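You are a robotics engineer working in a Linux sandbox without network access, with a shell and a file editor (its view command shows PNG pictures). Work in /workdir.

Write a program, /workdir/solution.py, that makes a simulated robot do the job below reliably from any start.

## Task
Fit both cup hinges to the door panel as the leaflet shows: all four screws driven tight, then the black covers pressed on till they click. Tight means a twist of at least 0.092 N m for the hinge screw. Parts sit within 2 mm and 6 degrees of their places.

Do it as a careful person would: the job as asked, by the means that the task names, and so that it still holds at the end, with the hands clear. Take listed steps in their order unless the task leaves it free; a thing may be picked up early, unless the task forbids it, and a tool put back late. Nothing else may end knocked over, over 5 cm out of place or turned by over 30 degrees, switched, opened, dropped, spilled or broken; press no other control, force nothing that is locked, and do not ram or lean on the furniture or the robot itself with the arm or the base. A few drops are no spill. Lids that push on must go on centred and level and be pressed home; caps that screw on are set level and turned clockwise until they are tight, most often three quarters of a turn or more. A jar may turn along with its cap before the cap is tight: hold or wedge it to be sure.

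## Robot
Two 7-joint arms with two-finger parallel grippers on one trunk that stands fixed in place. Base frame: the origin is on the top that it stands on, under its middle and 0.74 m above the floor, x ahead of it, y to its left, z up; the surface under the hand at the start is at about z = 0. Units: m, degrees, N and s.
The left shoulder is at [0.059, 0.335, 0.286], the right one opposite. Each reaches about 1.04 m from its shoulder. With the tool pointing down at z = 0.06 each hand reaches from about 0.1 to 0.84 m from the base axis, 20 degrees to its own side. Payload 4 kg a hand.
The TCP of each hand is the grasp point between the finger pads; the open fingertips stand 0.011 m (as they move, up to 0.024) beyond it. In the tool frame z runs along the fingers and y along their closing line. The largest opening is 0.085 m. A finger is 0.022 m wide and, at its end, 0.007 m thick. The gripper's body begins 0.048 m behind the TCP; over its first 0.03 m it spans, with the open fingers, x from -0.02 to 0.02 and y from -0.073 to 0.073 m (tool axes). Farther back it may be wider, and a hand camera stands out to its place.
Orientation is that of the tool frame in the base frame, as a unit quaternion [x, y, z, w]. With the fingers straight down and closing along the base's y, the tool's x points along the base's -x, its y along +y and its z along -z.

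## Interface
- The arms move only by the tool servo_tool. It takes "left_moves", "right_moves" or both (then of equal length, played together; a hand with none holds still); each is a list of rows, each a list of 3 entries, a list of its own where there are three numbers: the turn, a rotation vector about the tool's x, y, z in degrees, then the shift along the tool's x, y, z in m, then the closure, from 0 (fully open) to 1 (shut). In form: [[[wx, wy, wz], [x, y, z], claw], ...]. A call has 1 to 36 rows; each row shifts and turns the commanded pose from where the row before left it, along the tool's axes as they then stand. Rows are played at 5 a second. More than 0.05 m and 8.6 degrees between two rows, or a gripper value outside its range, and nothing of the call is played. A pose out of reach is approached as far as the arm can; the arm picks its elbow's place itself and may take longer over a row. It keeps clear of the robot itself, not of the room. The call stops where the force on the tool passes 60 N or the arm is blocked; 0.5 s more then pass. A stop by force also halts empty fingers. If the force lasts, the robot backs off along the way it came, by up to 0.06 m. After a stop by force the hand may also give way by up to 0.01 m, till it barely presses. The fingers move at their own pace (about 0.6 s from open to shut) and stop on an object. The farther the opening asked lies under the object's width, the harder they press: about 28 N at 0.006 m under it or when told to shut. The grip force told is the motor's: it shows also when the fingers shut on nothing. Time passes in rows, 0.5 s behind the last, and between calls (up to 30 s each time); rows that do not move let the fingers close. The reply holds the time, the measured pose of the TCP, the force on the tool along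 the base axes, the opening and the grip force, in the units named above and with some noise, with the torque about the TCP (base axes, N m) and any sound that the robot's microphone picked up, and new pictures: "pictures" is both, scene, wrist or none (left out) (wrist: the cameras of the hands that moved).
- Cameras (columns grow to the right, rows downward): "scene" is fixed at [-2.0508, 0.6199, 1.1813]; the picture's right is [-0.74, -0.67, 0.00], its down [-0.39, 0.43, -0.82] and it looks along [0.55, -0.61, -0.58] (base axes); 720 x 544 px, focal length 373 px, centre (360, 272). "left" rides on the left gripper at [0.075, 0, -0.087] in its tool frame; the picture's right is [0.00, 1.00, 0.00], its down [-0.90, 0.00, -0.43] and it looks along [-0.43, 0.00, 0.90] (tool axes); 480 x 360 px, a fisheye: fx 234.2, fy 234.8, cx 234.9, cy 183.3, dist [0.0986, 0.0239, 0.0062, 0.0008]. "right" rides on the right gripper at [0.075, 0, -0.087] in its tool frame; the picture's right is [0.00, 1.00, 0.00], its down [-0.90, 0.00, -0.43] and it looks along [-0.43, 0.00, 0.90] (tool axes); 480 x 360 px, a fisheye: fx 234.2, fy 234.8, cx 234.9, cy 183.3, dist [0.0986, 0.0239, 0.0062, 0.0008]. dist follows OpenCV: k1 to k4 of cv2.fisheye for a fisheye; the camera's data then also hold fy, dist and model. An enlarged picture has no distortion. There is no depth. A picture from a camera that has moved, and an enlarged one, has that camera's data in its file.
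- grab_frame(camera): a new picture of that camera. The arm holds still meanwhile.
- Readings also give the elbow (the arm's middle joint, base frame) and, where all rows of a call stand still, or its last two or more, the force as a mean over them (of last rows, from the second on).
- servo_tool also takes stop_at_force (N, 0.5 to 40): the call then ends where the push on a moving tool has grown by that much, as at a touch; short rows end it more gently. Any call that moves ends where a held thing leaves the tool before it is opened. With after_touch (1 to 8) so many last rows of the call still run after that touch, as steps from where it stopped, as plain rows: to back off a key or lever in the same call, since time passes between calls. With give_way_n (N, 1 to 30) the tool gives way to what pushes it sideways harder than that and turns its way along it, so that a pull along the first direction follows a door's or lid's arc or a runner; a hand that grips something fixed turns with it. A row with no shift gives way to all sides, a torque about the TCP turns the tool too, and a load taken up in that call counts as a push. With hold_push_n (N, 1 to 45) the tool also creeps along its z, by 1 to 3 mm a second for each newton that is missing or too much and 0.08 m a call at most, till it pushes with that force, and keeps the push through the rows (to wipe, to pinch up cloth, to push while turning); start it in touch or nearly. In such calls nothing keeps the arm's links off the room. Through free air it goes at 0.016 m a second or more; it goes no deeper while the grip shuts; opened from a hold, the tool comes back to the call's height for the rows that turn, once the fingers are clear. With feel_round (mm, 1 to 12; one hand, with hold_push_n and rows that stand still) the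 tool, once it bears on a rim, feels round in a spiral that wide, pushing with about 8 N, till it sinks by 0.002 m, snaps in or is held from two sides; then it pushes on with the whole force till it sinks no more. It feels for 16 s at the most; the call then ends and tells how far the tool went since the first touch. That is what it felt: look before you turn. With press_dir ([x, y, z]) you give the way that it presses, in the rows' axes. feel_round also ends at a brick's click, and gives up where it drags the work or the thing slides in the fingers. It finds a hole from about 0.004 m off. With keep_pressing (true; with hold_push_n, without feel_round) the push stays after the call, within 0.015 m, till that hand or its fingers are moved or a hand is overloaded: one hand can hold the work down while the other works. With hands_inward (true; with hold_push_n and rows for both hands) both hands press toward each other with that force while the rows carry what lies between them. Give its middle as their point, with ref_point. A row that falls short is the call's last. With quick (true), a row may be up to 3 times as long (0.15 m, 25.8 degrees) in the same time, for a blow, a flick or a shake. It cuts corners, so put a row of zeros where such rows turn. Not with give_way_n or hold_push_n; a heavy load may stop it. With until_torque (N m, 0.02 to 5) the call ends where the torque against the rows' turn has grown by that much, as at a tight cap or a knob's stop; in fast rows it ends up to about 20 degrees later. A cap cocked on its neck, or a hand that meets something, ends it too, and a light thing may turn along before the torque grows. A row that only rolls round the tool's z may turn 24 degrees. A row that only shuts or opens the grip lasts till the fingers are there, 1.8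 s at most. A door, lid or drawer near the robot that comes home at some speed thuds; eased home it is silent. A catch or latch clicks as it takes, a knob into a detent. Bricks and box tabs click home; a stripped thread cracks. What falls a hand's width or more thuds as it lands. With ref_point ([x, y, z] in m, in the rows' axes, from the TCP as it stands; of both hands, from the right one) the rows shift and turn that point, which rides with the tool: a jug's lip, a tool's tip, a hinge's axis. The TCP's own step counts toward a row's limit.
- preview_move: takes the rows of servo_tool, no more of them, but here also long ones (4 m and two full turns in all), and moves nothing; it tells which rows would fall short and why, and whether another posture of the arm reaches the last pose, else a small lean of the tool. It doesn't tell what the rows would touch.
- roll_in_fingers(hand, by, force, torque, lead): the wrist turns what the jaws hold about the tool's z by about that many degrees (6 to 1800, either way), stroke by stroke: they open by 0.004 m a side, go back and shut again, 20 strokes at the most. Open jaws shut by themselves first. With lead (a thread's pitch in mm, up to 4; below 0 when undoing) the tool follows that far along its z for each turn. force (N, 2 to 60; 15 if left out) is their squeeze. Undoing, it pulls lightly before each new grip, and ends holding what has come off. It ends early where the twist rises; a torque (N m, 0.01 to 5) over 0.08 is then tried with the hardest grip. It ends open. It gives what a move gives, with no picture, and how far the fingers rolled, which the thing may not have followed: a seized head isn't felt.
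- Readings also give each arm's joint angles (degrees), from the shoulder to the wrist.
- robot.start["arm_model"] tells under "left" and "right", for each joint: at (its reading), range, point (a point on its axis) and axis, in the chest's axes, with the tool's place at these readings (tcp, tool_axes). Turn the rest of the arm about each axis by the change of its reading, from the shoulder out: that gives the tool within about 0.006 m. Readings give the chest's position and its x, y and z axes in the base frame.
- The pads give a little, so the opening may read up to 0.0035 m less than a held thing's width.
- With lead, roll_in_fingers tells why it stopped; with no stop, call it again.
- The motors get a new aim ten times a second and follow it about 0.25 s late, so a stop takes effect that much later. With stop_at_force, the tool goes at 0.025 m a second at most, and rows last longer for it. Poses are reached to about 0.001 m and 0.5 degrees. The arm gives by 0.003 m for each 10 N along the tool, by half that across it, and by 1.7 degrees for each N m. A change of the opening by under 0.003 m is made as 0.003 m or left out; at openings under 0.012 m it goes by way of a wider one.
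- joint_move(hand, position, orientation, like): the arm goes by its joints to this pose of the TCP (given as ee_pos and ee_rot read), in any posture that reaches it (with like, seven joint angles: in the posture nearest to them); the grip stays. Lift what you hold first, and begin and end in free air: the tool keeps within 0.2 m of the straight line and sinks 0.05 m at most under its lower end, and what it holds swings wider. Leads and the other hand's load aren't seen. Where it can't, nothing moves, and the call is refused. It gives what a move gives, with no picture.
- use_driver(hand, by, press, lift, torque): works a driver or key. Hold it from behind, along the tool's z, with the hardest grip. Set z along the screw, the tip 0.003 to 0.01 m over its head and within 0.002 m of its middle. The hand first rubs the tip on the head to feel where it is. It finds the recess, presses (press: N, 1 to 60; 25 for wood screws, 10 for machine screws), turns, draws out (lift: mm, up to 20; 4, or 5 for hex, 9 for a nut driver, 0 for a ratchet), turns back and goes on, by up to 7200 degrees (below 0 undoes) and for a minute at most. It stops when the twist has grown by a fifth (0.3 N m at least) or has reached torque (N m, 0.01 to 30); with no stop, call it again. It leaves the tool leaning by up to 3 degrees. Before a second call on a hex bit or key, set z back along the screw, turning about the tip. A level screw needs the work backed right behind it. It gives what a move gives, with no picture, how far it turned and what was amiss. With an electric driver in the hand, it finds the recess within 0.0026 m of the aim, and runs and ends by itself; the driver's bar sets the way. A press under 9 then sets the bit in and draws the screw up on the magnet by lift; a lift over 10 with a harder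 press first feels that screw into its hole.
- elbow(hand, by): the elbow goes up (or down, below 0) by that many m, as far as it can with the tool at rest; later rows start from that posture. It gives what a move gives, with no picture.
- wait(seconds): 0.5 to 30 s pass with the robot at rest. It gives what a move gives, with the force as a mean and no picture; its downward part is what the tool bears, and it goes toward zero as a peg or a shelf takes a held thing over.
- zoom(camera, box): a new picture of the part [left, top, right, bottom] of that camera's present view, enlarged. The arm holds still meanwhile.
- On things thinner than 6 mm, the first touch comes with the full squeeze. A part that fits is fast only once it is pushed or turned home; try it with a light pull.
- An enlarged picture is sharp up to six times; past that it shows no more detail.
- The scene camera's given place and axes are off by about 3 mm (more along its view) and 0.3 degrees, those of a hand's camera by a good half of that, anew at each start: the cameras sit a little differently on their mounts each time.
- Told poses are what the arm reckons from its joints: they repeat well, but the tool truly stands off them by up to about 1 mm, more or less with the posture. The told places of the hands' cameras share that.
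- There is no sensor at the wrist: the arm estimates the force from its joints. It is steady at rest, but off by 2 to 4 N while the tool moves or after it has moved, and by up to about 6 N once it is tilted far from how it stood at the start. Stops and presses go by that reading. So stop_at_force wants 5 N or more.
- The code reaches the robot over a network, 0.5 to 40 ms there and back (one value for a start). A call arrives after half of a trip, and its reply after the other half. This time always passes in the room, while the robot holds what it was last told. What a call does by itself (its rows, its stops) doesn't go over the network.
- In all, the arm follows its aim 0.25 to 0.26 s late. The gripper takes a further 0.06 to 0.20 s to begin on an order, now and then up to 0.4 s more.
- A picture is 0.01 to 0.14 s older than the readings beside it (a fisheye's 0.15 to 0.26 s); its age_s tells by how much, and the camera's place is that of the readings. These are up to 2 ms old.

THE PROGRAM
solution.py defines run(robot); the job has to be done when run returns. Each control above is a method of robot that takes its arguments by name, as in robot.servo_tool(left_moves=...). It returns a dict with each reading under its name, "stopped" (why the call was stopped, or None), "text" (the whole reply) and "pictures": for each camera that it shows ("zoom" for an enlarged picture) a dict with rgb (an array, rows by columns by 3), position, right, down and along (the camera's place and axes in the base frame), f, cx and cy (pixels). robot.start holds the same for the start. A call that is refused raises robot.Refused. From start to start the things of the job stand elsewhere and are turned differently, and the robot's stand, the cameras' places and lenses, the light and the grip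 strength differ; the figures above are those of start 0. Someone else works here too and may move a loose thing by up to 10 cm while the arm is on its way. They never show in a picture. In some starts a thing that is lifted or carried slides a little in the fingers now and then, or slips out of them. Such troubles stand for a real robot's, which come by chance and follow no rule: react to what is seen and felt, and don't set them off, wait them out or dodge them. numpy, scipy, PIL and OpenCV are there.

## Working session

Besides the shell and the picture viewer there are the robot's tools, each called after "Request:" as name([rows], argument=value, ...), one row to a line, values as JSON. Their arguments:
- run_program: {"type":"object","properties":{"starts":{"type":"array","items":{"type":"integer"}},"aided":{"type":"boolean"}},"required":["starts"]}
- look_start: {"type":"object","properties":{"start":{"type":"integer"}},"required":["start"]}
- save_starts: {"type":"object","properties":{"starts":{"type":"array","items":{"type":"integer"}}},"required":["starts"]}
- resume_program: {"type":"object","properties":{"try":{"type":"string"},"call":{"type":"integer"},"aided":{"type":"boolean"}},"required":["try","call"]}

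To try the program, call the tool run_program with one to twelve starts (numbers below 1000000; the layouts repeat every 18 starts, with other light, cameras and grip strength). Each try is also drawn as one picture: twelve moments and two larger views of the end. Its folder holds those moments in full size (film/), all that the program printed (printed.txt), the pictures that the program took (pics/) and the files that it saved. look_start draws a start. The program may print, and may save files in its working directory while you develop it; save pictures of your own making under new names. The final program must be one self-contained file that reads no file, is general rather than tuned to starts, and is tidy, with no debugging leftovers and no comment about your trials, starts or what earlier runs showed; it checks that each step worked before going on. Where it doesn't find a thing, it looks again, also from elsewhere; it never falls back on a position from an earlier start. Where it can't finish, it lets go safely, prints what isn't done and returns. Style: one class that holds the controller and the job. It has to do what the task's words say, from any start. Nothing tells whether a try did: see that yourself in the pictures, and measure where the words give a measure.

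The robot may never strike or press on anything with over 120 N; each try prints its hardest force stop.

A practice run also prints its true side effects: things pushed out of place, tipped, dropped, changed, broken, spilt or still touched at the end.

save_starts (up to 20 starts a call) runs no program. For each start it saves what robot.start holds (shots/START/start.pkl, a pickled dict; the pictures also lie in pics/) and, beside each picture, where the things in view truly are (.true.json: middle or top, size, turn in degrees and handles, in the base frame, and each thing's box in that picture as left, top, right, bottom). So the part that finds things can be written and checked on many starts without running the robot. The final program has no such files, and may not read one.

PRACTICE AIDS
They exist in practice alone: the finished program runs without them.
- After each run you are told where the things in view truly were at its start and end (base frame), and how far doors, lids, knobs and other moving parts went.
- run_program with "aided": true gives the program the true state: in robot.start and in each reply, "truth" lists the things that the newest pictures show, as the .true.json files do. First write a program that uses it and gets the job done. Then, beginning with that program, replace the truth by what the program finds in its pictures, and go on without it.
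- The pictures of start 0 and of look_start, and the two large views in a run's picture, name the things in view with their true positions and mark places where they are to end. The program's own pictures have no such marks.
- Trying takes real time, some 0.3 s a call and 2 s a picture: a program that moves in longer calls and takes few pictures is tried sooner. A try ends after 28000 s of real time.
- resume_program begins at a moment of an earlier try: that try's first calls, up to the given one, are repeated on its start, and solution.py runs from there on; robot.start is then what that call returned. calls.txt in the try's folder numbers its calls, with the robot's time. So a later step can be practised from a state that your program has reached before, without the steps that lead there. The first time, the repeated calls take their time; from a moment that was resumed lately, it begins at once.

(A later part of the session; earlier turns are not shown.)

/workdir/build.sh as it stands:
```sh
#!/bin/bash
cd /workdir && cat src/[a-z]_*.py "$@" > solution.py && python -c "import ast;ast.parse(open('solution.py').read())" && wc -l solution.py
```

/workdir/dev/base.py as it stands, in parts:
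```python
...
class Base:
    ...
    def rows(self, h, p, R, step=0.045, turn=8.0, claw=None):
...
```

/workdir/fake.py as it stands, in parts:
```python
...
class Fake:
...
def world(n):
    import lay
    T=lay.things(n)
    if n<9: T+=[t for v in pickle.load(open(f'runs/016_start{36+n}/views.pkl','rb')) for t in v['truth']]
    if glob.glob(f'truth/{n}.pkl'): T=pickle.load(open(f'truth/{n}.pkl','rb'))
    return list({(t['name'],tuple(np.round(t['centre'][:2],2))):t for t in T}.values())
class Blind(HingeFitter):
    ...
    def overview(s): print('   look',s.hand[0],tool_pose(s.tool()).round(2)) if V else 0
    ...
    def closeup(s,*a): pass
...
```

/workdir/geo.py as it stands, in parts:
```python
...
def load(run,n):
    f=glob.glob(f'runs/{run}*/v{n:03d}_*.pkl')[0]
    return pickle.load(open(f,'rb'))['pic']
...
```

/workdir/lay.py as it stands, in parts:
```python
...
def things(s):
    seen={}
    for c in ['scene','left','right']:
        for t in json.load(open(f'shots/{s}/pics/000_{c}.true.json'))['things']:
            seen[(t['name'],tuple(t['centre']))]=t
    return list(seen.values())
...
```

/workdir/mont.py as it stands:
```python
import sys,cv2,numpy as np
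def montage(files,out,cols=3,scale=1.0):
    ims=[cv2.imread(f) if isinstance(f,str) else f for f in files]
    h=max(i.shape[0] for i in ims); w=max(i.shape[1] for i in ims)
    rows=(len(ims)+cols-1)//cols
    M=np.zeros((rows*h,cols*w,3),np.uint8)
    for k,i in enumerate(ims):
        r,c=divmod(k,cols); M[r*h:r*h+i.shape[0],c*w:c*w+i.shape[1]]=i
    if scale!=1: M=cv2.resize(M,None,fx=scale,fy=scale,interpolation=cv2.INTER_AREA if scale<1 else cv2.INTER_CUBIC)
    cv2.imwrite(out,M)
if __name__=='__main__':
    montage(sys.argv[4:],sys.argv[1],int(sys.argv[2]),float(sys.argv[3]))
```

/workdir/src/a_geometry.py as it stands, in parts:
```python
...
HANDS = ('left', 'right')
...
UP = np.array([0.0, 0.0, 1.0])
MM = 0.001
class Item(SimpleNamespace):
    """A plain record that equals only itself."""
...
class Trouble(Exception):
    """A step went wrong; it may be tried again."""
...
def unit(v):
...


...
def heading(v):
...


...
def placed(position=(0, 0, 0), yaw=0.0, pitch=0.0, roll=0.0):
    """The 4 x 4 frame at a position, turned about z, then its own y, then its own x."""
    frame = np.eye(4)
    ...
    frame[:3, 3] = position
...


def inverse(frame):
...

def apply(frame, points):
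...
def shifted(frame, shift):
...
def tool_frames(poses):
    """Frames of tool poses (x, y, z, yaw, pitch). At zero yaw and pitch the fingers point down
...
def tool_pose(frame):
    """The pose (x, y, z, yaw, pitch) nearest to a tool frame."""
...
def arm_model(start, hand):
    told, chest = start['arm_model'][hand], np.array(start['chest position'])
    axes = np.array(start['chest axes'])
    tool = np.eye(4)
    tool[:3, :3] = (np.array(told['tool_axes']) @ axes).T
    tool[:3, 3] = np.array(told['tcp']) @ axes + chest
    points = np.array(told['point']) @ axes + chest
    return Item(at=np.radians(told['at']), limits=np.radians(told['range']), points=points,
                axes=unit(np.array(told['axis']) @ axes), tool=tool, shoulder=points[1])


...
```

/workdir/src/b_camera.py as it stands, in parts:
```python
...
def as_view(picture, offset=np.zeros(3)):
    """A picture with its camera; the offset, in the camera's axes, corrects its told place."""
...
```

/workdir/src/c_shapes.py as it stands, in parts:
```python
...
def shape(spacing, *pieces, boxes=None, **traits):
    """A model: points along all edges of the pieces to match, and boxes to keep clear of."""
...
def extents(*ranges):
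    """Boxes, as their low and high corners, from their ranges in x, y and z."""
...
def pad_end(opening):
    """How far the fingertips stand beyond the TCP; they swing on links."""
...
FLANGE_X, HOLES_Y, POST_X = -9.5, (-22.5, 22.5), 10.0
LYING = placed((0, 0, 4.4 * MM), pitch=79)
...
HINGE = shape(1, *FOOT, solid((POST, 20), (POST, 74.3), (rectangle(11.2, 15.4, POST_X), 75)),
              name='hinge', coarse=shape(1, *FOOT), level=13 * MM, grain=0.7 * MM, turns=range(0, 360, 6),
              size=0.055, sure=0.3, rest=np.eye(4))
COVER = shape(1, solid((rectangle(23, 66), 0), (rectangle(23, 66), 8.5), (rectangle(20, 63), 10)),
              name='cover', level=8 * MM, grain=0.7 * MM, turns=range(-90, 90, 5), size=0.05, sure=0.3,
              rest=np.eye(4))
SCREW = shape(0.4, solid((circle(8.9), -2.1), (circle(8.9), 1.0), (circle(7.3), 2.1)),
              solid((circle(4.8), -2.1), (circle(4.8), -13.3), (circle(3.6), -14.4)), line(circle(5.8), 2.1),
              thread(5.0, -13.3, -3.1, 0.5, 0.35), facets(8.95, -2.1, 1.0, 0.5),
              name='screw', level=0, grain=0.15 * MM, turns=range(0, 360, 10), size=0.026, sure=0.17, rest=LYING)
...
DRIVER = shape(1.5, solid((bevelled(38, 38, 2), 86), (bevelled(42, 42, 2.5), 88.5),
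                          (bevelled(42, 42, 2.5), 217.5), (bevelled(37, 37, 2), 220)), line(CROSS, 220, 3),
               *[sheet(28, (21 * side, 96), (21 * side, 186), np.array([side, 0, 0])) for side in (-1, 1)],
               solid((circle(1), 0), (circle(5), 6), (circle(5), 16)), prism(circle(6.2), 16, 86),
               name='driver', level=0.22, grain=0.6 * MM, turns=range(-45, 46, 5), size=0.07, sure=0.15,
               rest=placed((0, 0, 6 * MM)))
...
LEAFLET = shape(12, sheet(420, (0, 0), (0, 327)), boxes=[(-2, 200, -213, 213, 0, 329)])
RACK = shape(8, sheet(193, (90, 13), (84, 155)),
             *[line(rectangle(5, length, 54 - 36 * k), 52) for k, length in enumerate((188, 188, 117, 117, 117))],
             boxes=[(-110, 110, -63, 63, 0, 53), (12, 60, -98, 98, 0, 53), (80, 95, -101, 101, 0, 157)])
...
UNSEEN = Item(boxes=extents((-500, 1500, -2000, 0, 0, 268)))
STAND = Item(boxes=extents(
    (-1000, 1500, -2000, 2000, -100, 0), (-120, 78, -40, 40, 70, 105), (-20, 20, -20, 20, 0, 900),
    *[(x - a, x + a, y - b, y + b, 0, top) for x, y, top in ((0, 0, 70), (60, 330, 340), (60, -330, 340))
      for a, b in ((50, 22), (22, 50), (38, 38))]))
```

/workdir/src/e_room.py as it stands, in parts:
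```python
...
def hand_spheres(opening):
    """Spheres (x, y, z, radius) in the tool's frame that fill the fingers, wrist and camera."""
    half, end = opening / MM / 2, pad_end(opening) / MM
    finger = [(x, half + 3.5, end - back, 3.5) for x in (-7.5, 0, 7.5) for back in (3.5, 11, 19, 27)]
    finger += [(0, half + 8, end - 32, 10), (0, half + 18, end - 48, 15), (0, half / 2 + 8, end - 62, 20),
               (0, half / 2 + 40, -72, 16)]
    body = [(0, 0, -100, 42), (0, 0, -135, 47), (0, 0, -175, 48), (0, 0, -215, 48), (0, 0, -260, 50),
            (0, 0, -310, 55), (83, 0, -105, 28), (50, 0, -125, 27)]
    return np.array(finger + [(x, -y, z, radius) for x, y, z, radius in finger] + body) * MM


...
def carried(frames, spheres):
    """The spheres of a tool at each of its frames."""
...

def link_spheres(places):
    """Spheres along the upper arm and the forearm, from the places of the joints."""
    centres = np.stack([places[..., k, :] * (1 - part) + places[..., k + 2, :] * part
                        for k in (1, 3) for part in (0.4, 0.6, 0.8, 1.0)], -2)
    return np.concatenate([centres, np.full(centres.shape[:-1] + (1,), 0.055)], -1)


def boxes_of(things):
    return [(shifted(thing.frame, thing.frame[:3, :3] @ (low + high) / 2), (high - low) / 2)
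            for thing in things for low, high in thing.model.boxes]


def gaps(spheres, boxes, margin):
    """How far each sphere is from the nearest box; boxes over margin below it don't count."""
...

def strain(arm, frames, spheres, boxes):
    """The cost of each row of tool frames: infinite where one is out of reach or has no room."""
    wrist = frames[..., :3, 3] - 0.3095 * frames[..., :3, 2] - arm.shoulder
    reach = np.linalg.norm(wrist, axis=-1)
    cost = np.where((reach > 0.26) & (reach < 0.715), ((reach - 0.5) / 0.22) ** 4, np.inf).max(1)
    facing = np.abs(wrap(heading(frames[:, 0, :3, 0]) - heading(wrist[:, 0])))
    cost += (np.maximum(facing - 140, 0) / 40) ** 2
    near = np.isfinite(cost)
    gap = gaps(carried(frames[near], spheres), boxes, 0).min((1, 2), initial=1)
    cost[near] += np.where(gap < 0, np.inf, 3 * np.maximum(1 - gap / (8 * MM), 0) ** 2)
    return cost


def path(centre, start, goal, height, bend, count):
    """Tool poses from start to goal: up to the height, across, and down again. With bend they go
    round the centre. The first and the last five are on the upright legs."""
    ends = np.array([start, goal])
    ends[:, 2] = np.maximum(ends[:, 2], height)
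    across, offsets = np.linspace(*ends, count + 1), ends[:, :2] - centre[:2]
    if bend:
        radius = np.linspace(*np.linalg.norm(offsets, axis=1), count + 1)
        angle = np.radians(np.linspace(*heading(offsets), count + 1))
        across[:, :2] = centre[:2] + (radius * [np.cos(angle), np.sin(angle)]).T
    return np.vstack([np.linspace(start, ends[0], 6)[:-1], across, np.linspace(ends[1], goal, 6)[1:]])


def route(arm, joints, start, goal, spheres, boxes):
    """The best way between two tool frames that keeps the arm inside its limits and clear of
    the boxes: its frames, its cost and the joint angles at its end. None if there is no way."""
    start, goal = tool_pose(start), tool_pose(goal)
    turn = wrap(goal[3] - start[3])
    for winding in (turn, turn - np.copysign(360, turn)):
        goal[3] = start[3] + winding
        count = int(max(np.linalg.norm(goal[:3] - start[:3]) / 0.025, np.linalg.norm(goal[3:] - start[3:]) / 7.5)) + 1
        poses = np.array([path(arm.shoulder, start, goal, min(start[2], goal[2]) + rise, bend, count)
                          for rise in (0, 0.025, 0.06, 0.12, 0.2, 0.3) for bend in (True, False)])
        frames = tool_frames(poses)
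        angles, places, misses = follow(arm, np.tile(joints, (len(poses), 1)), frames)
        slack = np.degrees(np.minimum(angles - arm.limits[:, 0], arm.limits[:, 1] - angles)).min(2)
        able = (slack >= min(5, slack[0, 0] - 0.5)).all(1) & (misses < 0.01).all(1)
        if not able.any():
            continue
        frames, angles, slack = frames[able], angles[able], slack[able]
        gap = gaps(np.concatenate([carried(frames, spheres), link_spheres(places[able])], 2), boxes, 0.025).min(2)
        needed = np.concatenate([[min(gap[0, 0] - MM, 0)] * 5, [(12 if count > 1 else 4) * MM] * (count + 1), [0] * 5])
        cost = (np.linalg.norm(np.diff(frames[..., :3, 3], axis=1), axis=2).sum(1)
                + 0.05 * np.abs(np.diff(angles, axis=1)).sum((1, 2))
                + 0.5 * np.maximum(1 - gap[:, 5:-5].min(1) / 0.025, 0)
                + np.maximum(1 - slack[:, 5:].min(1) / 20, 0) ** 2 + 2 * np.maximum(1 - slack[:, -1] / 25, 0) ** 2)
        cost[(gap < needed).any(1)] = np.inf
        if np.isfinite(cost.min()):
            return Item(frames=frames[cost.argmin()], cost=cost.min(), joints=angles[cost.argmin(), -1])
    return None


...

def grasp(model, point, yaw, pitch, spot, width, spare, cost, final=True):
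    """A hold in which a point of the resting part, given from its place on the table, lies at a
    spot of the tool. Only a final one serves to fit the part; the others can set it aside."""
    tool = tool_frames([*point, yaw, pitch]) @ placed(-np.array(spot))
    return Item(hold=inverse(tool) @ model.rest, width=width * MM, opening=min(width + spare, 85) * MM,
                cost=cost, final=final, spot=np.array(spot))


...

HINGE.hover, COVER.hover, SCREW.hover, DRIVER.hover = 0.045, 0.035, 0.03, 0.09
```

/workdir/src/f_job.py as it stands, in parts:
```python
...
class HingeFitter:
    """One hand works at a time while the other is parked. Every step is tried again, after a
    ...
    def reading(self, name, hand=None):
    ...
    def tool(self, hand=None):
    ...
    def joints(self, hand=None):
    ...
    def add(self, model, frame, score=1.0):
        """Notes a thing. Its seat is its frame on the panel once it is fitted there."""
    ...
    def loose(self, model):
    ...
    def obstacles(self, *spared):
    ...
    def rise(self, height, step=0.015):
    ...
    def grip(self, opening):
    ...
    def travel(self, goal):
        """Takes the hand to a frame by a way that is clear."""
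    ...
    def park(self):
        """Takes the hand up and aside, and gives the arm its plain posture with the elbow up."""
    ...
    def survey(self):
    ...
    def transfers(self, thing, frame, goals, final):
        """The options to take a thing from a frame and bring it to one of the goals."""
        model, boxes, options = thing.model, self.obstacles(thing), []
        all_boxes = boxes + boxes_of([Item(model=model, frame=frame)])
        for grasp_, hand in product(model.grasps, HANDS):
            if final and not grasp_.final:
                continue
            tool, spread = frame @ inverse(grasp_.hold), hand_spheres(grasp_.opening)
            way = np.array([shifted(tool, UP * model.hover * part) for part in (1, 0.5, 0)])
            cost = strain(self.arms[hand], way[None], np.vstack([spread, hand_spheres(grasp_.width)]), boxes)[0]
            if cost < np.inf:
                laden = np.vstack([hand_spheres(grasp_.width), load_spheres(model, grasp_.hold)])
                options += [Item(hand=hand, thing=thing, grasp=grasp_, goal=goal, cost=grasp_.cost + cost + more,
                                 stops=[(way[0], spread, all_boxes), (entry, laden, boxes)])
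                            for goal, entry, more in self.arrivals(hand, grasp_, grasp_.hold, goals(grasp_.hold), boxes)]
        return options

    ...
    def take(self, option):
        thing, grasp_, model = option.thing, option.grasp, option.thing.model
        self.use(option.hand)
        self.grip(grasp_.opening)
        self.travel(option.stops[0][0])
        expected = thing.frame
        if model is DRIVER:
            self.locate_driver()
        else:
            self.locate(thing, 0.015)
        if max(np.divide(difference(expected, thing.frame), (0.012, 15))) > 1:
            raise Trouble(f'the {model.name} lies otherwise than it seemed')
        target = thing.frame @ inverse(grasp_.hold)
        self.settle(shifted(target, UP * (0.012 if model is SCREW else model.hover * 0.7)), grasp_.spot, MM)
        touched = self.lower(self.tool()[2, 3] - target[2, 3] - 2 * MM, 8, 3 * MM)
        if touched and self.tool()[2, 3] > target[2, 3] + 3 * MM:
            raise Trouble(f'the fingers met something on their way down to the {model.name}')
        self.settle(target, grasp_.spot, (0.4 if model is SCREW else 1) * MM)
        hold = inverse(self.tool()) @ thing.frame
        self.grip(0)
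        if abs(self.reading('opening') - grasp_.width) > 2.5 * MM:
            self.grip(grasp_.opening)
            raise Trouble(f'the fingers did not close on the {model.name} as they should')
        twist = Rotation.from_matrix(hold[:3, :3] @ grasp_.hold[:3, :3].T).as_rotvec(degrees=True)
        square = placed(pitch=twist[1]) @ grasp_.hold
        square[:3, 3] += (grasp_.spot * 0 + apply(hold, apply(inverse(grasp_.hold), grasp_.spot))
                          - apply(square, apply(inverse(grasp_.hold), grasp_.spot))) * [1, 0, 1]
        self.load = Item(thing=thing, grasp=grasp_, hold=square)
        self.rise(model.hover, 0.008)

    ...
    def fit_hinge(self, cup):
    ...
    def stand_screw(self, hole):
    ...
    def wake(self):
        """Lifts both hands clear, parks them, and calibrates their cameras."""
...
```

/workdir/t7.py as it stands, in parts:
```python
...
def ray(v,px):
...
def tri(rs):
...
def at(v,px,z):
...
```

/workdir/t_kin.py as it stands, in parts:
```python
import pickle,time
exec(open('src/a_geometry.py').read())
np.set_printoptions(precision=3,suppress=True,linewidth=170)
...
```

```bash
cd /workdir && python - <<'E'
s=open('src/e_room.py').read()
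a=s.index('def link_spheres'); b=s.index('def boxes_of')
s=s[:a]+'''def link_spheres(shoulder, elbow, wrist):
    """Spheres along the upper arm and the forearm."""
    centres = np.stack([a + (b - a) * part for a, b in ((shoulder, elbow), (elbow, wrist))
                        for part in (0.4, 0.6, 0.8, 1.0)], -2)
    return np.concatenate([centres, np.full(centres.shape[:-1] + (1,), 0.055)], -1)


'''+s[b:]
a=s.index('def strain'); b=s.index('def path')
s=s[:a]+'''def strain(arm, frames, spheres, boxes):
    """The cost of each row of tool frames for an arm with its elbow up: infinite where one of them
    is out of reach or has no room, and high near the limits of the joints."""
    upper, fore, last = arm.lengths
    wrist = frames[..., :3, 3] - last * frames[..., :3, 2]
    reach, along = np.linalg.norm(wrist - arm.shoulder, axis=-1, keepdims=True), unit(wrist - arm.shoulder)
    foot = np.minimum((upper ** 2 - fore ** 2 + reach ** 2) / (2 * reach), upper)
    elbow = arm.shoulder + along * foot + unit(UP - along * along[..., 2:]) * np.sqrt(upper ** 2 - foot ** 2)
    forearm = np.einsum('...i,...ij', unit(wrist - elbow), frames[..., :3, :3])
    bend, roll, reach = np.degrees(np.arccos(forearm[..., 2])), np.abs(heading(forearm)), reach[..., 0]
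    cost = (((reach - 0.5) / 0.22) ** 4 + (np.maximum(roll - 135, 0) / 30) ** 2
            + (np.maximum(np.abs(bend - 65) - 30, 0) / 18) ** 2)
    cost = np.where((reach > 0.26) & (reach < 0.715) & (bend < 120), cost, np.inf).max(1)
    near = np.isfinite(cost)
    spheres = np.concatenate([carried(frames[near], spheres), link_spheres(arm.shoulder, elbow[near], wrist[near])], 2)
    gap = gaps(spheres, boxes, 0).min((1, 2), initial=1)
    cost[near] += np.where(gap < 0, np.inf, 3 * np.maximum(1 - gap / (8 * MM), 0) ** 2)
    return cost


'''+s[b:]
s=s.replace("        gap = gaps(np.concatenate([carried(frames, spheres), link_spheres(places[able])], 2), boxes, 0.025).min(2)",
"        links = link_spheres(arm.shoulder, places[able][..., 3, :], places[able][..., 5, :])\n        gap = gaps(np.concatenate([carried(frames, spheres), links], 2), boxes, 0.025).min(2)")
open('src/e_room.py','w').write(s)
s=open('src/a_geometry.py').read()
s=s.replace('''    return Item(at=np.radians(told['at']), limits=np.radians(told['range']), points=points,
                axes=unit(np.array(told['axis']) @ axes), tool=tool, shoulder=points[1])''','''    lengths = np.linalg.norm(np.diff([*points[1::2], tool[:3, 3]], axis=0), axis=1)
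    return Item(at=np.radians(told['at']), limits=np.radians(told['range']), points=points, tool=tool,
                axes=unit(np.array(told['axis']) @ axes), shoulder=points[1], lengths=lengths)''')
open('src/a_geometry.py','w').write(s)
E
./build.sh dev/log.py; cat > t9.py <<'E'
import sys; sys.argv=['x']
exec(open('fake.py').read())
n=0;r=Fake(pickle.load(open(f'shots/{n}/start.pkl','rb'))); j=Blind(r); j.truth=world(n); j.line=[]; V=0
j.wake(); j.survey(); j.fit_hinge(j.cups[0]); j.fit_hinge(j.cups[1]); j.park()
for th in j.loose(SCREW):
 print(th.frame[:3,3])
 for h in HANDS:
  o=h[0]
  for g in SCREW.grasps:
    f=th.frame@inverse(g.hold); sp=hand_spheres(.02)
    way=np.array([shifted(f,UP*.03),f])
    c=strain(j.arms[h],way[None],sp,j.obstacles(th))[0]
    if c==np.inf: o+=f' X'; continue
    w=route(j.arms[h],j.joints(h),j.tool(h),way[0],sp,j.obstacles())
    w2=route(j.arms[h],j.joints(h),j.tool(h),way[0],sp,[])
    o+=f' {tool_pose(f)[3:].round()}:{c:.1f}/'+(f'{w.cost:.1f}' if w else 'none'+(str(np.degrees(w2.joints).round().astype(int)) if w2 else '[J]'))
  print(o)
E
python t9.py; timeout 500 python fake.py 0 2>&1 | tail -30
```

```text
1506 solution.py
[0.079 0.067 0.004]
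l X X X X X X X X X X X X X X X
r X X X X X X X X X X X X X X X
[ 0.193 -0.195  0.004]
l X X X [-129.   -0.]:0.0/1.4 [-129.   -0.]:0.0/1.5 [-129.   -0.]:0.0/1.4 X [-129.  -25.]:0.0/1.4 X [51.  0.]:0.0/1.4 [51.  0.]:0.0/1.4 [51.  0.]:0.0/1.5 [51. 25.]:0.0/1.4 X [51. 45.]:0.3/1.4
r X X X X X X X [-129.  -25.]:0.4/1.5 X X X X [51. 25.]:2.5/none[  98   71   89  132  -51   81 -102] X [51. 45.]:2.2/none[J]
[ 0.107 -0.022  0.004]
l X X X X X X X X X X X X X X X
r X X X X X X X X X X X X X X X
[0.091 0.038 0.004]
l X X X X X X X X X X X X X X X
r X X X X X X X X X X X X X X X
layout 0
   look l [ 0.36  0.21  0.31 90.    8.  ]
   look l [ 0.35  0.42  0.31 90.    8.  ]
   look l [ 0.42  0.29  0.31 90.    8.  ]
   look l [ 0.12  0.29  0.36 90.    8.  ]
   look l [ 0.18 -0.09  0.31  0.    8.  ]
   look l [ 0.42 -0.03  0.31 90.    8.  ]
   look l [ 0.33 -0.16  0.29 90.   20.  ]
  take hinge [ 303. -138.] l pose [-116.    0.] -> [0. 0.] cost 1.1  2s
  take hinge [408. -87.] l pose [4. 0.] -> [0. 0.] cost 1.7  3s
Trying to set the right screw of the right hinge: no way to take the screw was found.
Trying to set the right screw of the right hinge: no way to take the screw was found.
Trying to set the right screw of the right hinge: no way to take the screw was found.
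  take screw [ 193. -195.] l pose [51.  0.] -> [60.  0.] cost 1.6 RELAY 12s
Trying to set the right screw of the right hinge: no way to take the screw was found.
Trying to set the right screw of the right hinge: no way to take the screw was found.
Trying to set the right screw of the right hinge: no way to take the screw was found.
Trying to set the right screw of the right hinge: no way to take the screw was found.
Trying to set the right screw of the right hinge: no way to take the screw was found.
Not done: set the right screw of the right hinge.
Not done: set the left screw of the right hinge.
Not done: set the right screw of the left hinge.
Not done: set the left screw of the left hinge.
Not done: tighten the right screw of the right hinge.
Not done: tighten the left screw of the right hinge.
Not done: tighten the right screw of the left hinge.
Not done: tighten the left screw of the left hinge.
Not done: press the cover on the right hinge.
Not done: press the cover on the left hinge.
    sim 143 cpu 18
```

```bash
cd /workdir && cat > dev/x1.py <<'E'

def run(robot):
    j = HingeFitter(robot); j.wake(); j.things.remove(j.unseen)
    j.add(LEAFLET, placed((.46,.133,0),0,36.2)); j.add(RACK, placed((.335,-.32,0))); j.add(DRIVER, placed((.38,.333,.006))); j.add(HINGE,placed((.303,-.138,0))); j.add(HINGE,placed((.408,-.087,0)))
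    j.grip(0.02)
    for pose in ([.25,.0,.12,0,50],[.13,.15,.12,40,30],[.2,.08,.25,20,20]):
        try:
            j.travel(tool_frames(pose)); j.overview(); j.closeup(np.array([.02,0,.07]),.09)
        except Trouble as e: print(pose,e)
    def pv(h,poses):
        now=j.tool(h); rows=[]
        for p in poses:
            f=tool_frames(p); d=inverse(now)@f; now=f
            rows.append([Rotation.from_matrix(d[:3,:3]).as_rotvec(degrees=True).tolist(),d[:3,3].tolist(),j.claw[h]])
        r=robot.preview_move(**{h+'_moves':rows}); return r
    j.travel(tool_frames([.16,.0,.25,90,0]))
    r=pv('left',[[.03,0,.25,90,0]]); print({k:v for k,v in r.items() if k!='pictures'})
    out=open('pv.txt','w')
    for yaw in (90,180):
      for z in (.2,.025):
        for y in (.10,.07,.04,0,-.04,-.07,-.1):
            o=''
            for x in (.13,.11,.09,.07,.05,.03):
                r=pv('left',[[.16,y,.25,yaw,0],[x,y,.25,yaw,0],[x,y,z,yaw,0]]); t=r.get('left hand would fall short')
                o+=' ok' if not t else ' NO'; out.write(f'{yaw} {x} {y} {z} {t}\n')
            print(yaw,z,y,o)
E
./build.sh dev/log.py dev/x1.py
```

```text
1532 solution.py
```

Request:
run_program(starts=[0])

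```text
start 0: the program ran to its end; ended at 35 s after 189 calls; force stops 0; side effects: none; picture: runs/017_start0/film.png
truly, at the start (base frame, m): laminated door panel middle [0.305, 0.115, 0.009], turned -90.0 degrees; cup hinge middle [0.303, -0.138, 0.038], turned 154.0 degrees; cup hinge middle [0.408, -0.087, 0.038], turned -86.0 degrees; hinge screw middle [0.079, 0.067, 0.004], turned -77.0 degrees; hinge screw middle [0.193, -0.195, 0.004], turned 51.0 degrees; hinge screw middle [0.107, -0.022, 0.003], turned 76.0 degrees; hinge screw middle [0.091, 0.038, 0.003], turned 84.0 degrees; hinge cover middle [0.098, -0.13, 0.005], turned 176.0 degrees; hinge cover middle [0.49, -0.203, 0.005], turned 146.0 degrees; door hinges leaflet middle [0.556, 0.133, 0.133], turned -92.0 degrees; electric cross screwdriver middle [0.38, 0.332, 0.159], turned 0.0 degrees; plywood drawer bottom middle [0.422, -0.32, 0.084], turned -90.0 degrees; way bar (green end pushed in: it drives in; red: o middle [0.38, 0.327, 0.108], slid to 0.005 (shut -0.005, open 0.005); electric cross screwdriver shaft middle [0.38, 0.333, 0.055], turned to -0.0 degrees (shut 0.0, open 360.0); tool block middle [0.38, 0.333, 0.035], turned 0.0 degrees; long divider middle [0.389, -0.32, 0.032], turned -90.0 degrees
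truly, at the end (base frame, m): laminated door panel middle [0.305, 0.115, 0.009], turned -90.0 degrees; cup hinge middle [0.303, -0.138, 0.038], turned 154.0 degrees; cup hinge middle [0.408, -0.087, 0.038], turned -86.0 degrees; hinge screw middle [0.079, 0.067, 0.004], turned -77.0 degrees; hinge screw middle [0.193, -0.195, 0.004], turned 51.0 degrees; hinge screw middle [0.107, -0.022, 0.003], turned 76.0 degrees; hinge screw middle [0.091, 0.038, 0.003], turned 84.0 degrees; hinge cover middle [0.098, -0.13, 0.005], turned 176.0 degrees; hinge cover middle [0.49, -0.203, 0.005], turned 146.0 degrees; screw block middle [0.145, 0.115, 0.008], turned -90.0 degrees; oak drawer front middle [0.189, -0.565, 0.031], turned -90.0 degrees; left drawer side middle [0.331, -0.73, 0.031], turned -92.0 degrees; short divider middle [0.245, -0.32, 0.032], turned -90.0 degrees; short divider middle [0.281, -0.32, 0.032], turned -90.0 degrees; electric cross screwdriver middle [0.38, 0.332, 0.159], turned 0.0 degrees; dovetailed drawer leaflet middle [0.589, -0.64, 0.133], turned -90.0 degrees
truly, parts that move: way bar (green end pushed in: it drives in; red: o slides from -5 (shut) to 5 (open) mm: 5 at the start, 5 to 5 on the way, 5 at the end; electric cross screwdriver shaft turns from 0 (shut) to 360 (open) degrees: -0 at the start, -0 to -0 on the way, -0 at the end
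[0.13, 0.15, 0.12, 40, 30] there is no clear way for the arm
{'stopped': None, 'text': 'every row is in reach', 'every row is in reach': ''}
90 0.2 0.1  ok ok ok ok ok ok
90 0.2 0.07  ok ok ok ok ok ok
90 0.2 0.04  ok ok ok ok ok ok
90 0.2 0  ok ok ok ok ok NO
90 0.2 -0.04  ok ok ok ok ok ok
90 0.2 -0.07  ok ok ok ok ok ok
90 0.2 -0.1  ok ok ok ok ok ok
90 0.025 0.1  ok ok ok ok ok ok
90 0.025 0.07  ok ok ok ok ok NO
90 0.025 0.04  ok ok ok NO NO NO
90 0.025 0  ok ok NO NO NO NO
90 0.025 -0.04  ok ok ok NO NO NO
90 0.025 -0.07  ok ok ok ok ok ok
90 0.025 -0.1  ok ok ok ok ok ok
180 0.2 0.1  ok ok ok ok ok ok
180 0.2 0.07  ok ok ok ok ok ok
180 0.2 0.04  ok ok ok ok ok ok
180 0.2 0  ok ok ok ok ok ok
180 0.2 -0.04  ok ok ok ok ok ok
180 0.2 -0.07  ok ok ok ok ok ok
180 0.2 -0.1  ok ok ok ok ok ok
180 0.025 0.1  ok ok ok ok ok ok
180 0.025 0.07  ok ok ok ok NO NO
180 0.025 0.04  ok ok ok ok NO NO
180 0.025 0  ok ok ok ok NO NO
180 0.025 -0.04  ok ok ok ok NO NO
180 0.025 -0.07  ok ok ok ok NO NO
180 0.025 -0.1  ok ok ok ok ok ok
```

```bash
cd /workdir && cat >> lib.py <<'E'
def loadpk(path):
    out=[]
    with open(path,'rb') as f:
        while True:
            try: out.append(pickle.load(f))
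            except EOFError: return out
def rundir(run): return sorted(glob.glob(f'/workdir/runs/{run}*'))[0]
def views(run):
    R={r['n']:r for r in loadpk(rundir(run)+'/views.pk')}
    return R
def V_(r): return as_view({**r['pic'],'rgb':cv2.imdecode(r['pic']['rgb'],1)[...,::-1]},r['offset'])
E
python - <<'E'
from lib import *
R=views('017')
montage([V_(r).rgb[...,::-1].copy() for n,r in R.items() if n>4],'pics/m1.png',4,1.0)
E
grep -v None runs/017_start0/pv.txt | cut -c1-260 | awk 'NR%4==1'; head -30 runs/017_start0/log.txt
```

```text
90 0.03 0 0.2 row 3 (row 3: the arm would meet the robot's body; short by 0.045 m and 0.0 degrees; no clear posture reaches the last pose from here; it does with the tool turned by [-11.0, 11.0, 0.0] degrees about the base axes)
90 0.03 0.04 0.025 row 3 (row 3: the arm would meet the robot's body; short by 0.091 m and 0.0 degrees; no clear posture reaches the last pose from here)
90 0.03 0 0.025 row 3 (row 3: the arm would meet the robot's body; short by 0.221 m and 0.0 degrees; no clear posture reaches the last pose from here)
180 0.05 0.07 0.025 row 3 (row 3: the arm would meet the robot's body; short by 0.004 m and 0.0 degrees; no clear posture reaches the last pose from here; it does with the tool turned by [0.0, 15.0, 0.0] degrees about the base axes)
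180 0.05 0 0.025 row 3 (row 3: the arm would meet the robot's body; short by 0.08 m and 0.0 degrees; no clear posture reaches the last pose from here)
180 0.05 -0.07 0.025 row 3 (row 3: the arm would meet the robot's body; short by 0.006 m and 0.0 degrees; no clear posture reaches the last pose from here; it does with the tool turned by [15.0, 0.0, 0.0] degrees about the base axes)
   3.6 c4    > park r
  10.6 c5       at r (262.1 -629.1 350.3|125 0) J [-82, 9, -30, 90, 4, 82, -3]
  11.4 c6       * elbow stop:  heard: None turned None (262.4 -629.0 350.0|125 0) F [0.2, 0.9, 0.9] T [-0.13, -0.07, 0.06] open 0.0851
  11.4 c6    > calibrate r
  11.4 c8       fit refine joined (261.4 -628.8 346.1|-54.9 -0.0 -179.8) 0.38 from (261.3 -628.5 345.8|-54.9 -0.0 -179.8)
  11.4 c8       fit refine joined (261.4 -628.8 346.1|-54.9 -0.0 -179.8) 0.38 from (261.3 -628.5 347.2|-54.9 -0.0 -179.8)
  11.4 c8       fit refine joined (261.4 -628.8 343.7|-54.9 -0.0 -179.8) 0.31 from (261.3 -628.5 344.4|-54.9 -0.0 -179.8)
  11.4 c8       fit refine joined (261.4 -628.8 348.0|-54.9 -0.0 -179.8) 0.28 from (261.3 -628.5 348.6|-54.9 -0.0 -179.8)
  11.4 c8       offset [-0.69  0.99 -3.87]
  11.4 c8    > park l
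  18.9 c9       at l (266.0 630.1 349.8|-125 -0) J [-54, 7, 2, 91, 0, 82, 1]
  18.9 c9    > calibrate l
  18.9 c11      fit refine joined (268.1 630.7 350.5|55.1 0.1 -179.9) 0.29 from (268.1 631.1 351.2|55.1 0.1 -179.9)
  18.9 c11      fit refine joined (268.1 630.7 350.5|55.1 0.1 -179.9) 0.29 from (268.1 631.1 349.8|55.1 0.1 -179.9)
  18.9 c11      fit refine joined (268.1 630.7 350.5|55.1 0.1 -179.9) 0.29 from (268.0 629.9 349.8|55.1 0.1 -179.9)
  18.9 c11      fit refine joined (268.1 630.7 350.5|55.1 0.1 -179.9) 0.29 from (268.6 630.7 351.2|55.1 0.1 -179.9)
  18.9 c11      offset [-1.43  1.2   1.4 ]
  29.6 c14      at l (249.7 -0.1 120.2|-0 50) J [24, 54, -25, 86, -14, 81, 142]
  29.6 c16   !! TROUBLE in travel : there is no clear way for the arm
  31.8 c17      at l (200.6 79.7 250.0|20 20) J [20, 8, -25, 113, -15, 68, 122]
  34.5 c20      at l (159.3 -0.5 249.7|90 -0) J [63, 9, -12, 108, 2, 63, 15]
```

View /workdir/pics/m1.png

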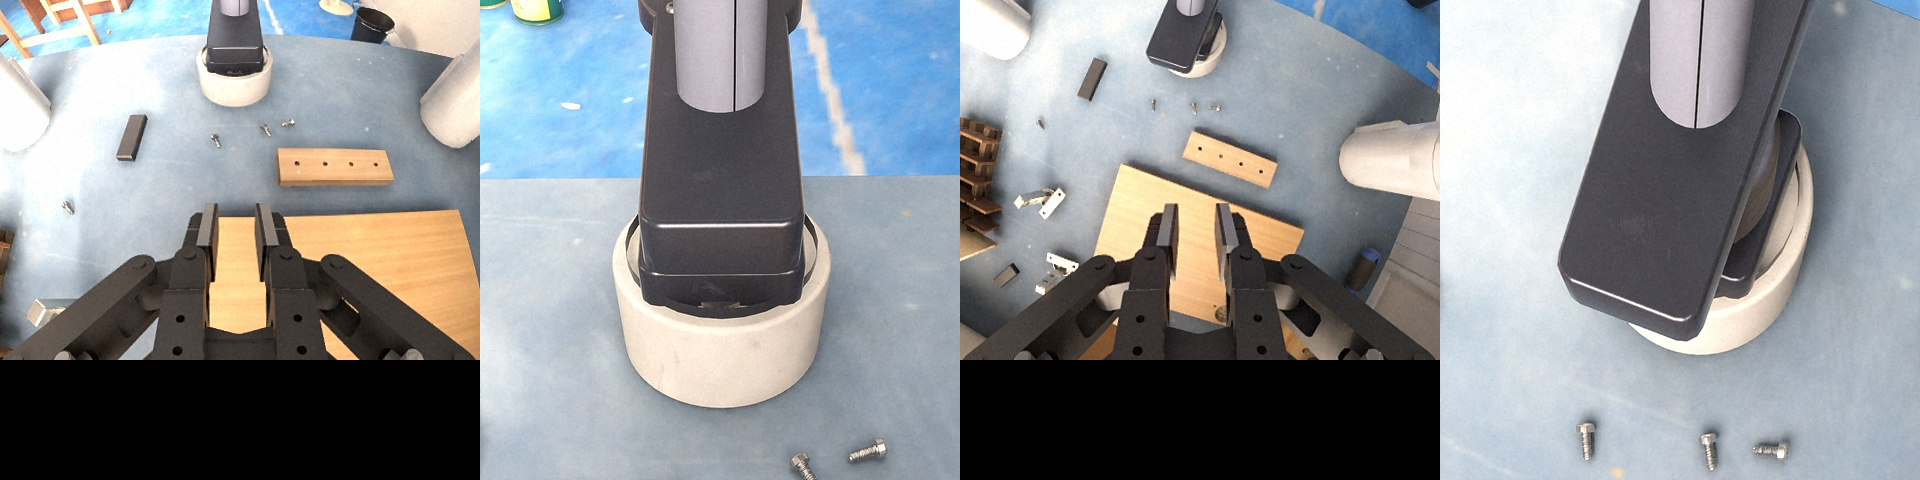

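```bash
cd /workdir && python - <<'E'
from t7 import *
R=views('017'); A,B=V_(R[6]),V_(R[8])
for a,b in (((163,222),(119,272)),((321,222),(259,313)),((164,272),(122,297)),((226,112),(255,128))): print(tri([ray(A,a),ray(B,b)])*1000)
print(at(A,(241,407),0),at(A,(241,342),.045),at(A,(241,342),.04),at(B,(255,354),0), at(A,(198,100),.1),at(A,(283,100),.1))
E
python - <<'E'
import re
s=open('/workdir/src/e_room.py').read()
s=s.replace('''    body = [(0, 0, -100, 42), (0, 0, -135, 47), (0, 0, -175, 48), (0, 0, -215, 48), (0, 0, -260, 50),
            (0, 0, -310, 55), (83, 0, -105, 28), (50, 0, -125, 27)]''','''    body = [(0, 0, -100, 39), (0, 0, -130, 42), (0, 0, -165, 45), (0, 0, -200, 45), (0, 0, -235, 45),
            (0, 0, -270, 46), (0, 0, -310, 50), (82, 0, -102, 25), (50, 0, -125, 25)]''')
s=s.replace("(1,), 0.055)]","(1,), 0.048)]").replace("min(5, slack[0, 0] - 0.5)","min(3, slack[0, 0] - 0.5)")
a=s.index('def grasp('); b=s.index('HINGE.hover')
s=s[:a]+'''def grasp(model, point, yaw, pitch, spot, width, opening, cost, final=True, skew=0):
    """A hold in which a point of the resting part, given from its place on the table, lies at a
    spot of the tool. Only a final one serves to fit the part; the others can set it aside.
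    The fingers may come in with a skew, which squeezing turns the part out of."""
    tool, approach = [inverse(model.rest) @ tool_frames([*point, angle, pitch]) @ placed(-np.array(spot))
                      for angle in (yaw, yaw + skew)]
    return Item(approach=approach, hold=inverse(tool), spot=np.array(spot), width=width * MM,
                opening=opening * MM, cost=cost, final=final)


def low_spot(depth, pitch, width, aside=0):
    """The spot of the pads that lies depth over their lowest point: at their end or corner."""
    inset = depth / (abs(np.sin(np.radians(pitch))) + np.cos(np.radians(pitch)))
    return np.array([-np.sign(pitch) * (11 - inset) if pitch else aside, 0, pad_end(width * MM) / MM - inset]) * MM


PITCHES = (0, 20, -20, 40, -35, 60)
HINGE.grasps = [grasp(HINGE, (POST_X * MM, 0, 0.06), yaw, pitch, (0, 0, 0.01), width, 38, abs(yaw) / 150 + abs(pitch) / 25)
                for yaw, width in ((0, 16.9), (90, 12.7), (-90, 12.7), (180, 16.9)) for pitch in PITCHES]
COVER.grasps = [grasp(COVER, UP * 5 * MM, yaw, pitch, low_spot(3.5 if pitch else 2, pitch, width), width, width + 19,
                      abs(pitch) / 40, width == 66 and not pitch)
                for yaw, width in ((0, 66), (90, 23), (-90, 23), (180, 66)) for pitch in PITCHES]
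HEAD = LYING[:3, 3]
SCREW.grasps = [grasp(SCREW, HEAD, 0, pitch, low_spot(3.9, pitch, 8.9), 8.9, 20, abs(pitch - 62) / 20)
                for pitch in (54, 62, 70)]
SCREW.grasps += [grasp(SCREW, HEAD, yaw, 0, low_spot(3.6, 0, 8.9, aside), 8.9, 18, 0.4, False)
                 for yaw in (0, 180) for aside in (-7, 7)]
SCREW.grasps += [grasp(SCREW, HEAD, yaw, pitch, low_spot(3.6, pitch, 8.9), 8.9, 24 if skew else 18,
                       abs(pitch) / 40 + abs(skew) / 30, False, skew)
                 for yaw in (0, 180) for pitch in PITCHES for skew in (0, -30, 30)]
SCREW.grasps += [grasp(SCREW, (-6 * MM, 0, 3.5 * MM), yaw, pitch, low_spot(3, pitch, 16.5), 16.5, 27,
                       2 + abs(pitch) / 30, False) for yaw in (-90, 90) for pitch in (0, 20, -20)]
DRIVER.grasps = [grasp(DRIVER, UP * 0.205, yaw, 0, (-2 * MM, 0, 0), 42, 72, 0) for yaw in (0, 180)]

'''+s[b:]
open('/workdir/src/e_room.py','w').write(s)
s=open('/workdir/src/f_job.py').read()
s=s.replace("tool, spread = frame @ inverse(grasp_.hold),","tool, spread = frame @ grasp_.approach,")
s=s.replace("target = thing.frame @ inverse(grasp_.hold)","target = thing.frame @ grasp_.approach")
a=s.index("        hold = inverse(self.tool()) @ thing.frame\n"); b=s.index("        self.rise(model.hover, 0.008)")
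s=s[:a]+'''        miss = (apply(inverse(self.tool()) @ target, grasp_.spot) - grasp_.spot) * [1, 0, 1]
        self.grip(0)
        if abs(self.reading('opening') - grasp_.width) > 2.5 * MM:
            self.grip(grasp_.opening)
            raise Trouble(f'the fingers did not close on the {model.name} as they should')
        self.load = Item(thing=thing, grasp=grasp_, hold=shifted(grasp_.hold, miss))
'''+s[b:]
open('/workdir/src/f_job.py','w').write(s)
E
```

```text
[ 72.2417 -26.7053 102.3706]
[66.7766 24.2992 98.5735]
[ 74.7716 -28.1949  86.8807]
[ 7.0138 -3.1063 98.3552]
[ 0.0538 -0.0019  0.    ] [ 0.0612 -0.0018  0.045 ] [ 0.0556 -0.0018  0.04  ] [0.0485 0.0131 0.    ] [-0.0006 -0.0174  0.1   ] [-0.0003  0.0141  0.1   ]
```

```bash
cd /workdir && python - <<'E'
s=open('src/c_shapes.py').read()
a=s.index('STAND =')
s=s[:a]+'''STAND = Item(boxes=extents(
    (-1000, 1500, -2000, 2000, -100, 0), (-120, 74, -30, 30, 82, 102), (-42, 42, -33, 33, 0, 82),
    (-16, 16, -16, 16, 0, 900),
    *[(x - a, x + a, y - b, y + b, 0, top) for x, y, top in ((0, 0, 50), (60, 330, 340), (60, -330, 340))
      for a, b in ((51, 20), (20, 51), (38, 38))]))
'''
open('src/c_shapes.py','w').write(s)
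E
./build.sh dev/log.py;  timeout 500 python fake.py 0 2>&1 | tail -30
```

```text
1508 solution.py
   look l [ 0.42 -0.03  0.31 90.    8.  ]
Trying to find the panel and the parts: there is no clear way for the arm.
   look l [ 0.36  0.21  0.31 90.    8.  ]
   look l [ 0.35  0.42  0.31 90.    8.  ]
   look l [ 0.42  0.27  0.31 90.    8.  ]
   look l [0.19 0.21 0.31 0.   8.  ]
   look l [ 0.12 -0.05  0.31 90.    8.  ]
   look l [ 0.42 -0.05  0.31 90.    8.  ]
   look r [  0.27  -0.29   0.31 180.     8.  ]
  take hinge [ 303. -138.] r pose [-116.    0.] -> [0. 0.] cost 2.1  3s
  take hinge [408. -87.] r pose [4. 0.] -> [0. 0.] cost 1.3  4s
Trying to set the right screw of the right hinge: no way to take the screw was found.
Trying to set the right screw of the right hinge: no way to take the screw was found.
Trying to set the right screw of the right hinge: no way to take the screw was found.
Trying to set the right screw of the right hinge: no way to take the screw was found.
Trying to set the right screw of the right hinge: no way to take the screw was found.
Trying to set the right screw of the right hinge: no way to take the screw was found.
Trying to set the right screw of the right hinge: no way to take the screw was found.
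Trying to set the right screw of the right hinge: no way to take the screw was found.
Not done: set the right screw of the right hinge.
Not done: set the left screw of the right hinge.
Not done: set the right screw of the left hinge.
Not done: set the left screw of the left hinge.
Not done: tighten the right screw of the right hinge.
Not done: tighten the left screw of the right hinge.
Not done: tighten the right screw of the left hinge.
Not done: tighten the left screw of the left hinge.
Not done: press the cover on the right hinge.
Not done: press the cover on the left hinge.
    sim 157 cpu 6
```

```bash
cd /workdir && cat > t9.py <<'E'
import sys; sys.argv=['x']
exec(open('fake.py').read())
n=0;r=Fake(pickle.load(open(f'shots/{n}/start.pkl','rb'))); j=Blind(r); j.truth=world(n); j.line=[]; V=0
j.wake()
try: j.survey()
except Trouble:
    import traceback; traceback.print_exc(limit=-5); print(j.hand,np.degrees(j.joints()).round(),tool_pose(j.tool()))
    j.setbacks=1; j.survey(); j.setbacks=0
j.fit_hinge(j.cups[0]); j.fit_hinge(j.cups[1])
R=Blind.rests
def rests(s,m,c):
    g=R(s,m,c); print([((x.frame[:2,3]*1000).round().tolist(),round(heading(x.frame[:3,2])),round(x.cost,1)) for x in g]); return g
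Blind.rests=rests
try: j.stand_screw(j.holes[0])
except Trouble as e: print(e)
E
python t9.py
```

```text
left [-102.  -42. -100.   74.  -49.   94.   83.] [ 0.42  -0.033  0.314 90.     8.   ]
[]
no way to take the screw was foundTraceback (most recent call last):
  File "solution.py", line 943, in look_over
    self.look_at(np.array([*point[:2], 0]), (0.41, 0.46, 0.58), 8, range(0, 360, 90))
    ~~~~~~~~~~~~^^^^^^^^^^^^^^^^^^^^^^^^^^^^^^^^^^^^^^^^^^^^^^^^^^^^^^^^^^^^^^^^^^^^^
  File "solution.py", line 939, in look_at
    self.use(option.hand)
    ~~~~~~~~^^^^^^^^^^^^^
  File "solution.py", line 868, in use
    self.park()
    ~~~~~~~~~^^
  File "solution.py", line 858, in park
    self.travel(frame)
    ~~~~~~~~~~~^^^^^^^
  File "solution.py", line 840, in travel
    raise Trouble('there is no clear way for the arm')
Trouble: there is no clear way for the arm
```

```bash
cd /workdir && cat >> t9.py <<'E'
print([(round(g.frame[0,3],3),round(g.frame[1,3],3)) for g in R(j,SCREW)][::12])
print([ (t.model.__dict__.get('name'),t.frame[:3,3]) for t in j.things])
g=SCREW.grasps[1]
for yaw in range(0,360,30):
    f=placed((.25,.2,.018),yaw)@LYING@g.approach
    print(yaw,tool_pose(f),[strain(j.arms[h],f[None,None],hand_spheres(.02),j.obstacles()) for h in HANDS],[strain(j.arms[h],f[None,None],hand_spheres(.02),[]) for h in HANDS])
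E
python t9.py 2>/dev/null| tail -28
```

```text
left [-102.  -42. -100.   74.  -49.   94.   83.] [ 0.42  -0.033  0.314 90.     8.   ]
[]
no way to take the screw was found
[]
[(None, array([0., 0., 0.])), (None, array([0.65, 0.  , 0.  ])), (None, array([ 0.  , -0.42,  0.  ])), (None, array([0.305, 0.115, 0.   ])), (None, array([0.305, 0.115, 0.   ])), (None, array([0.46 , 0.133, 0.   ])), (None, array([ 0.335, -0.32 ,  0.   ])), (None, array([0.145, 0.115, 0.   ])), (None, array([0.38 , 0.333, 0.   ])), ('driver', array([0.38 , 0.333, 0.006])), ('hinge', array([0.383, 0.03 , 0.007])), ('hinge', array([0.383, 0.2  , 0.007])), ('cover', array([ 0.098, -0.13 ,  0.   ])), ('cover', array([ 0.49 , -0.203,  0.   ])), ('screw', array([0.079, 0.067, 0.004])), ('screw', array([ 0.193, -0.195,  0.004])), ('screw', array([ 0.107, -0.022,  0.004])), ('screw', array([0.091, 0.038, 0.004]))]
0 [ 0.265  0.2    0.04   0.    62.   ] [array([inf]), array([inf])] [array([1.683]), array([inf])]
30 [ 0.263  0.208  0.04  30.    62.   ] [array([inf]), array([inf])] [array([1.63]), array([inf])]
60 [ 0.258  0.213  0.04  60.    62.   ] [array([inf]), array([inf])] [array([2.265]), array([inf])]
90 [ 0.25   0.215  0.04  90.    62.   ] [array([1.699]), array([inf])] [array([1.699]), array([inf])]
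120 [  0.242   0.213   0.04  120.     62.   ] [array([inf]), array([inf])] [array([inf]), array([inf])]
150 [  0.237   0.208   0.04  150.     62.   ] [array([inf]), array([inf])] [array([inf]), array([0.607])]
180 [   0.235    0.2      0.04  -180.      62.   ] [array([inf]), array([inf])] [array([inf]), array([0.205])]
210 [   0.237    0.192    0.04  -150.      62.   ] [array([inf]), array([inf])] [array([1.685]), array([1.732])]
240 [   0.242    0.187    0.04  -120.      62.   ] [array([2.003]), array([2.371])] [array([2.003]), array([2.371])]
270 [  0.25    0.185   0.04  -90.     62.   ] [array([1.586]), array([2.029])] [array([1.586]), array([2.029])]
300 [  0.258   0.187   0.04  -60.     62.   ] [array([1.811]), array([0.979])] [array([1.811]), array([0.979])]
330 [  0.263   0.192   0.04  -30.     62.   ] [array([2.145]), array([0.115])] [array([2.145]), array([0.115])]
```

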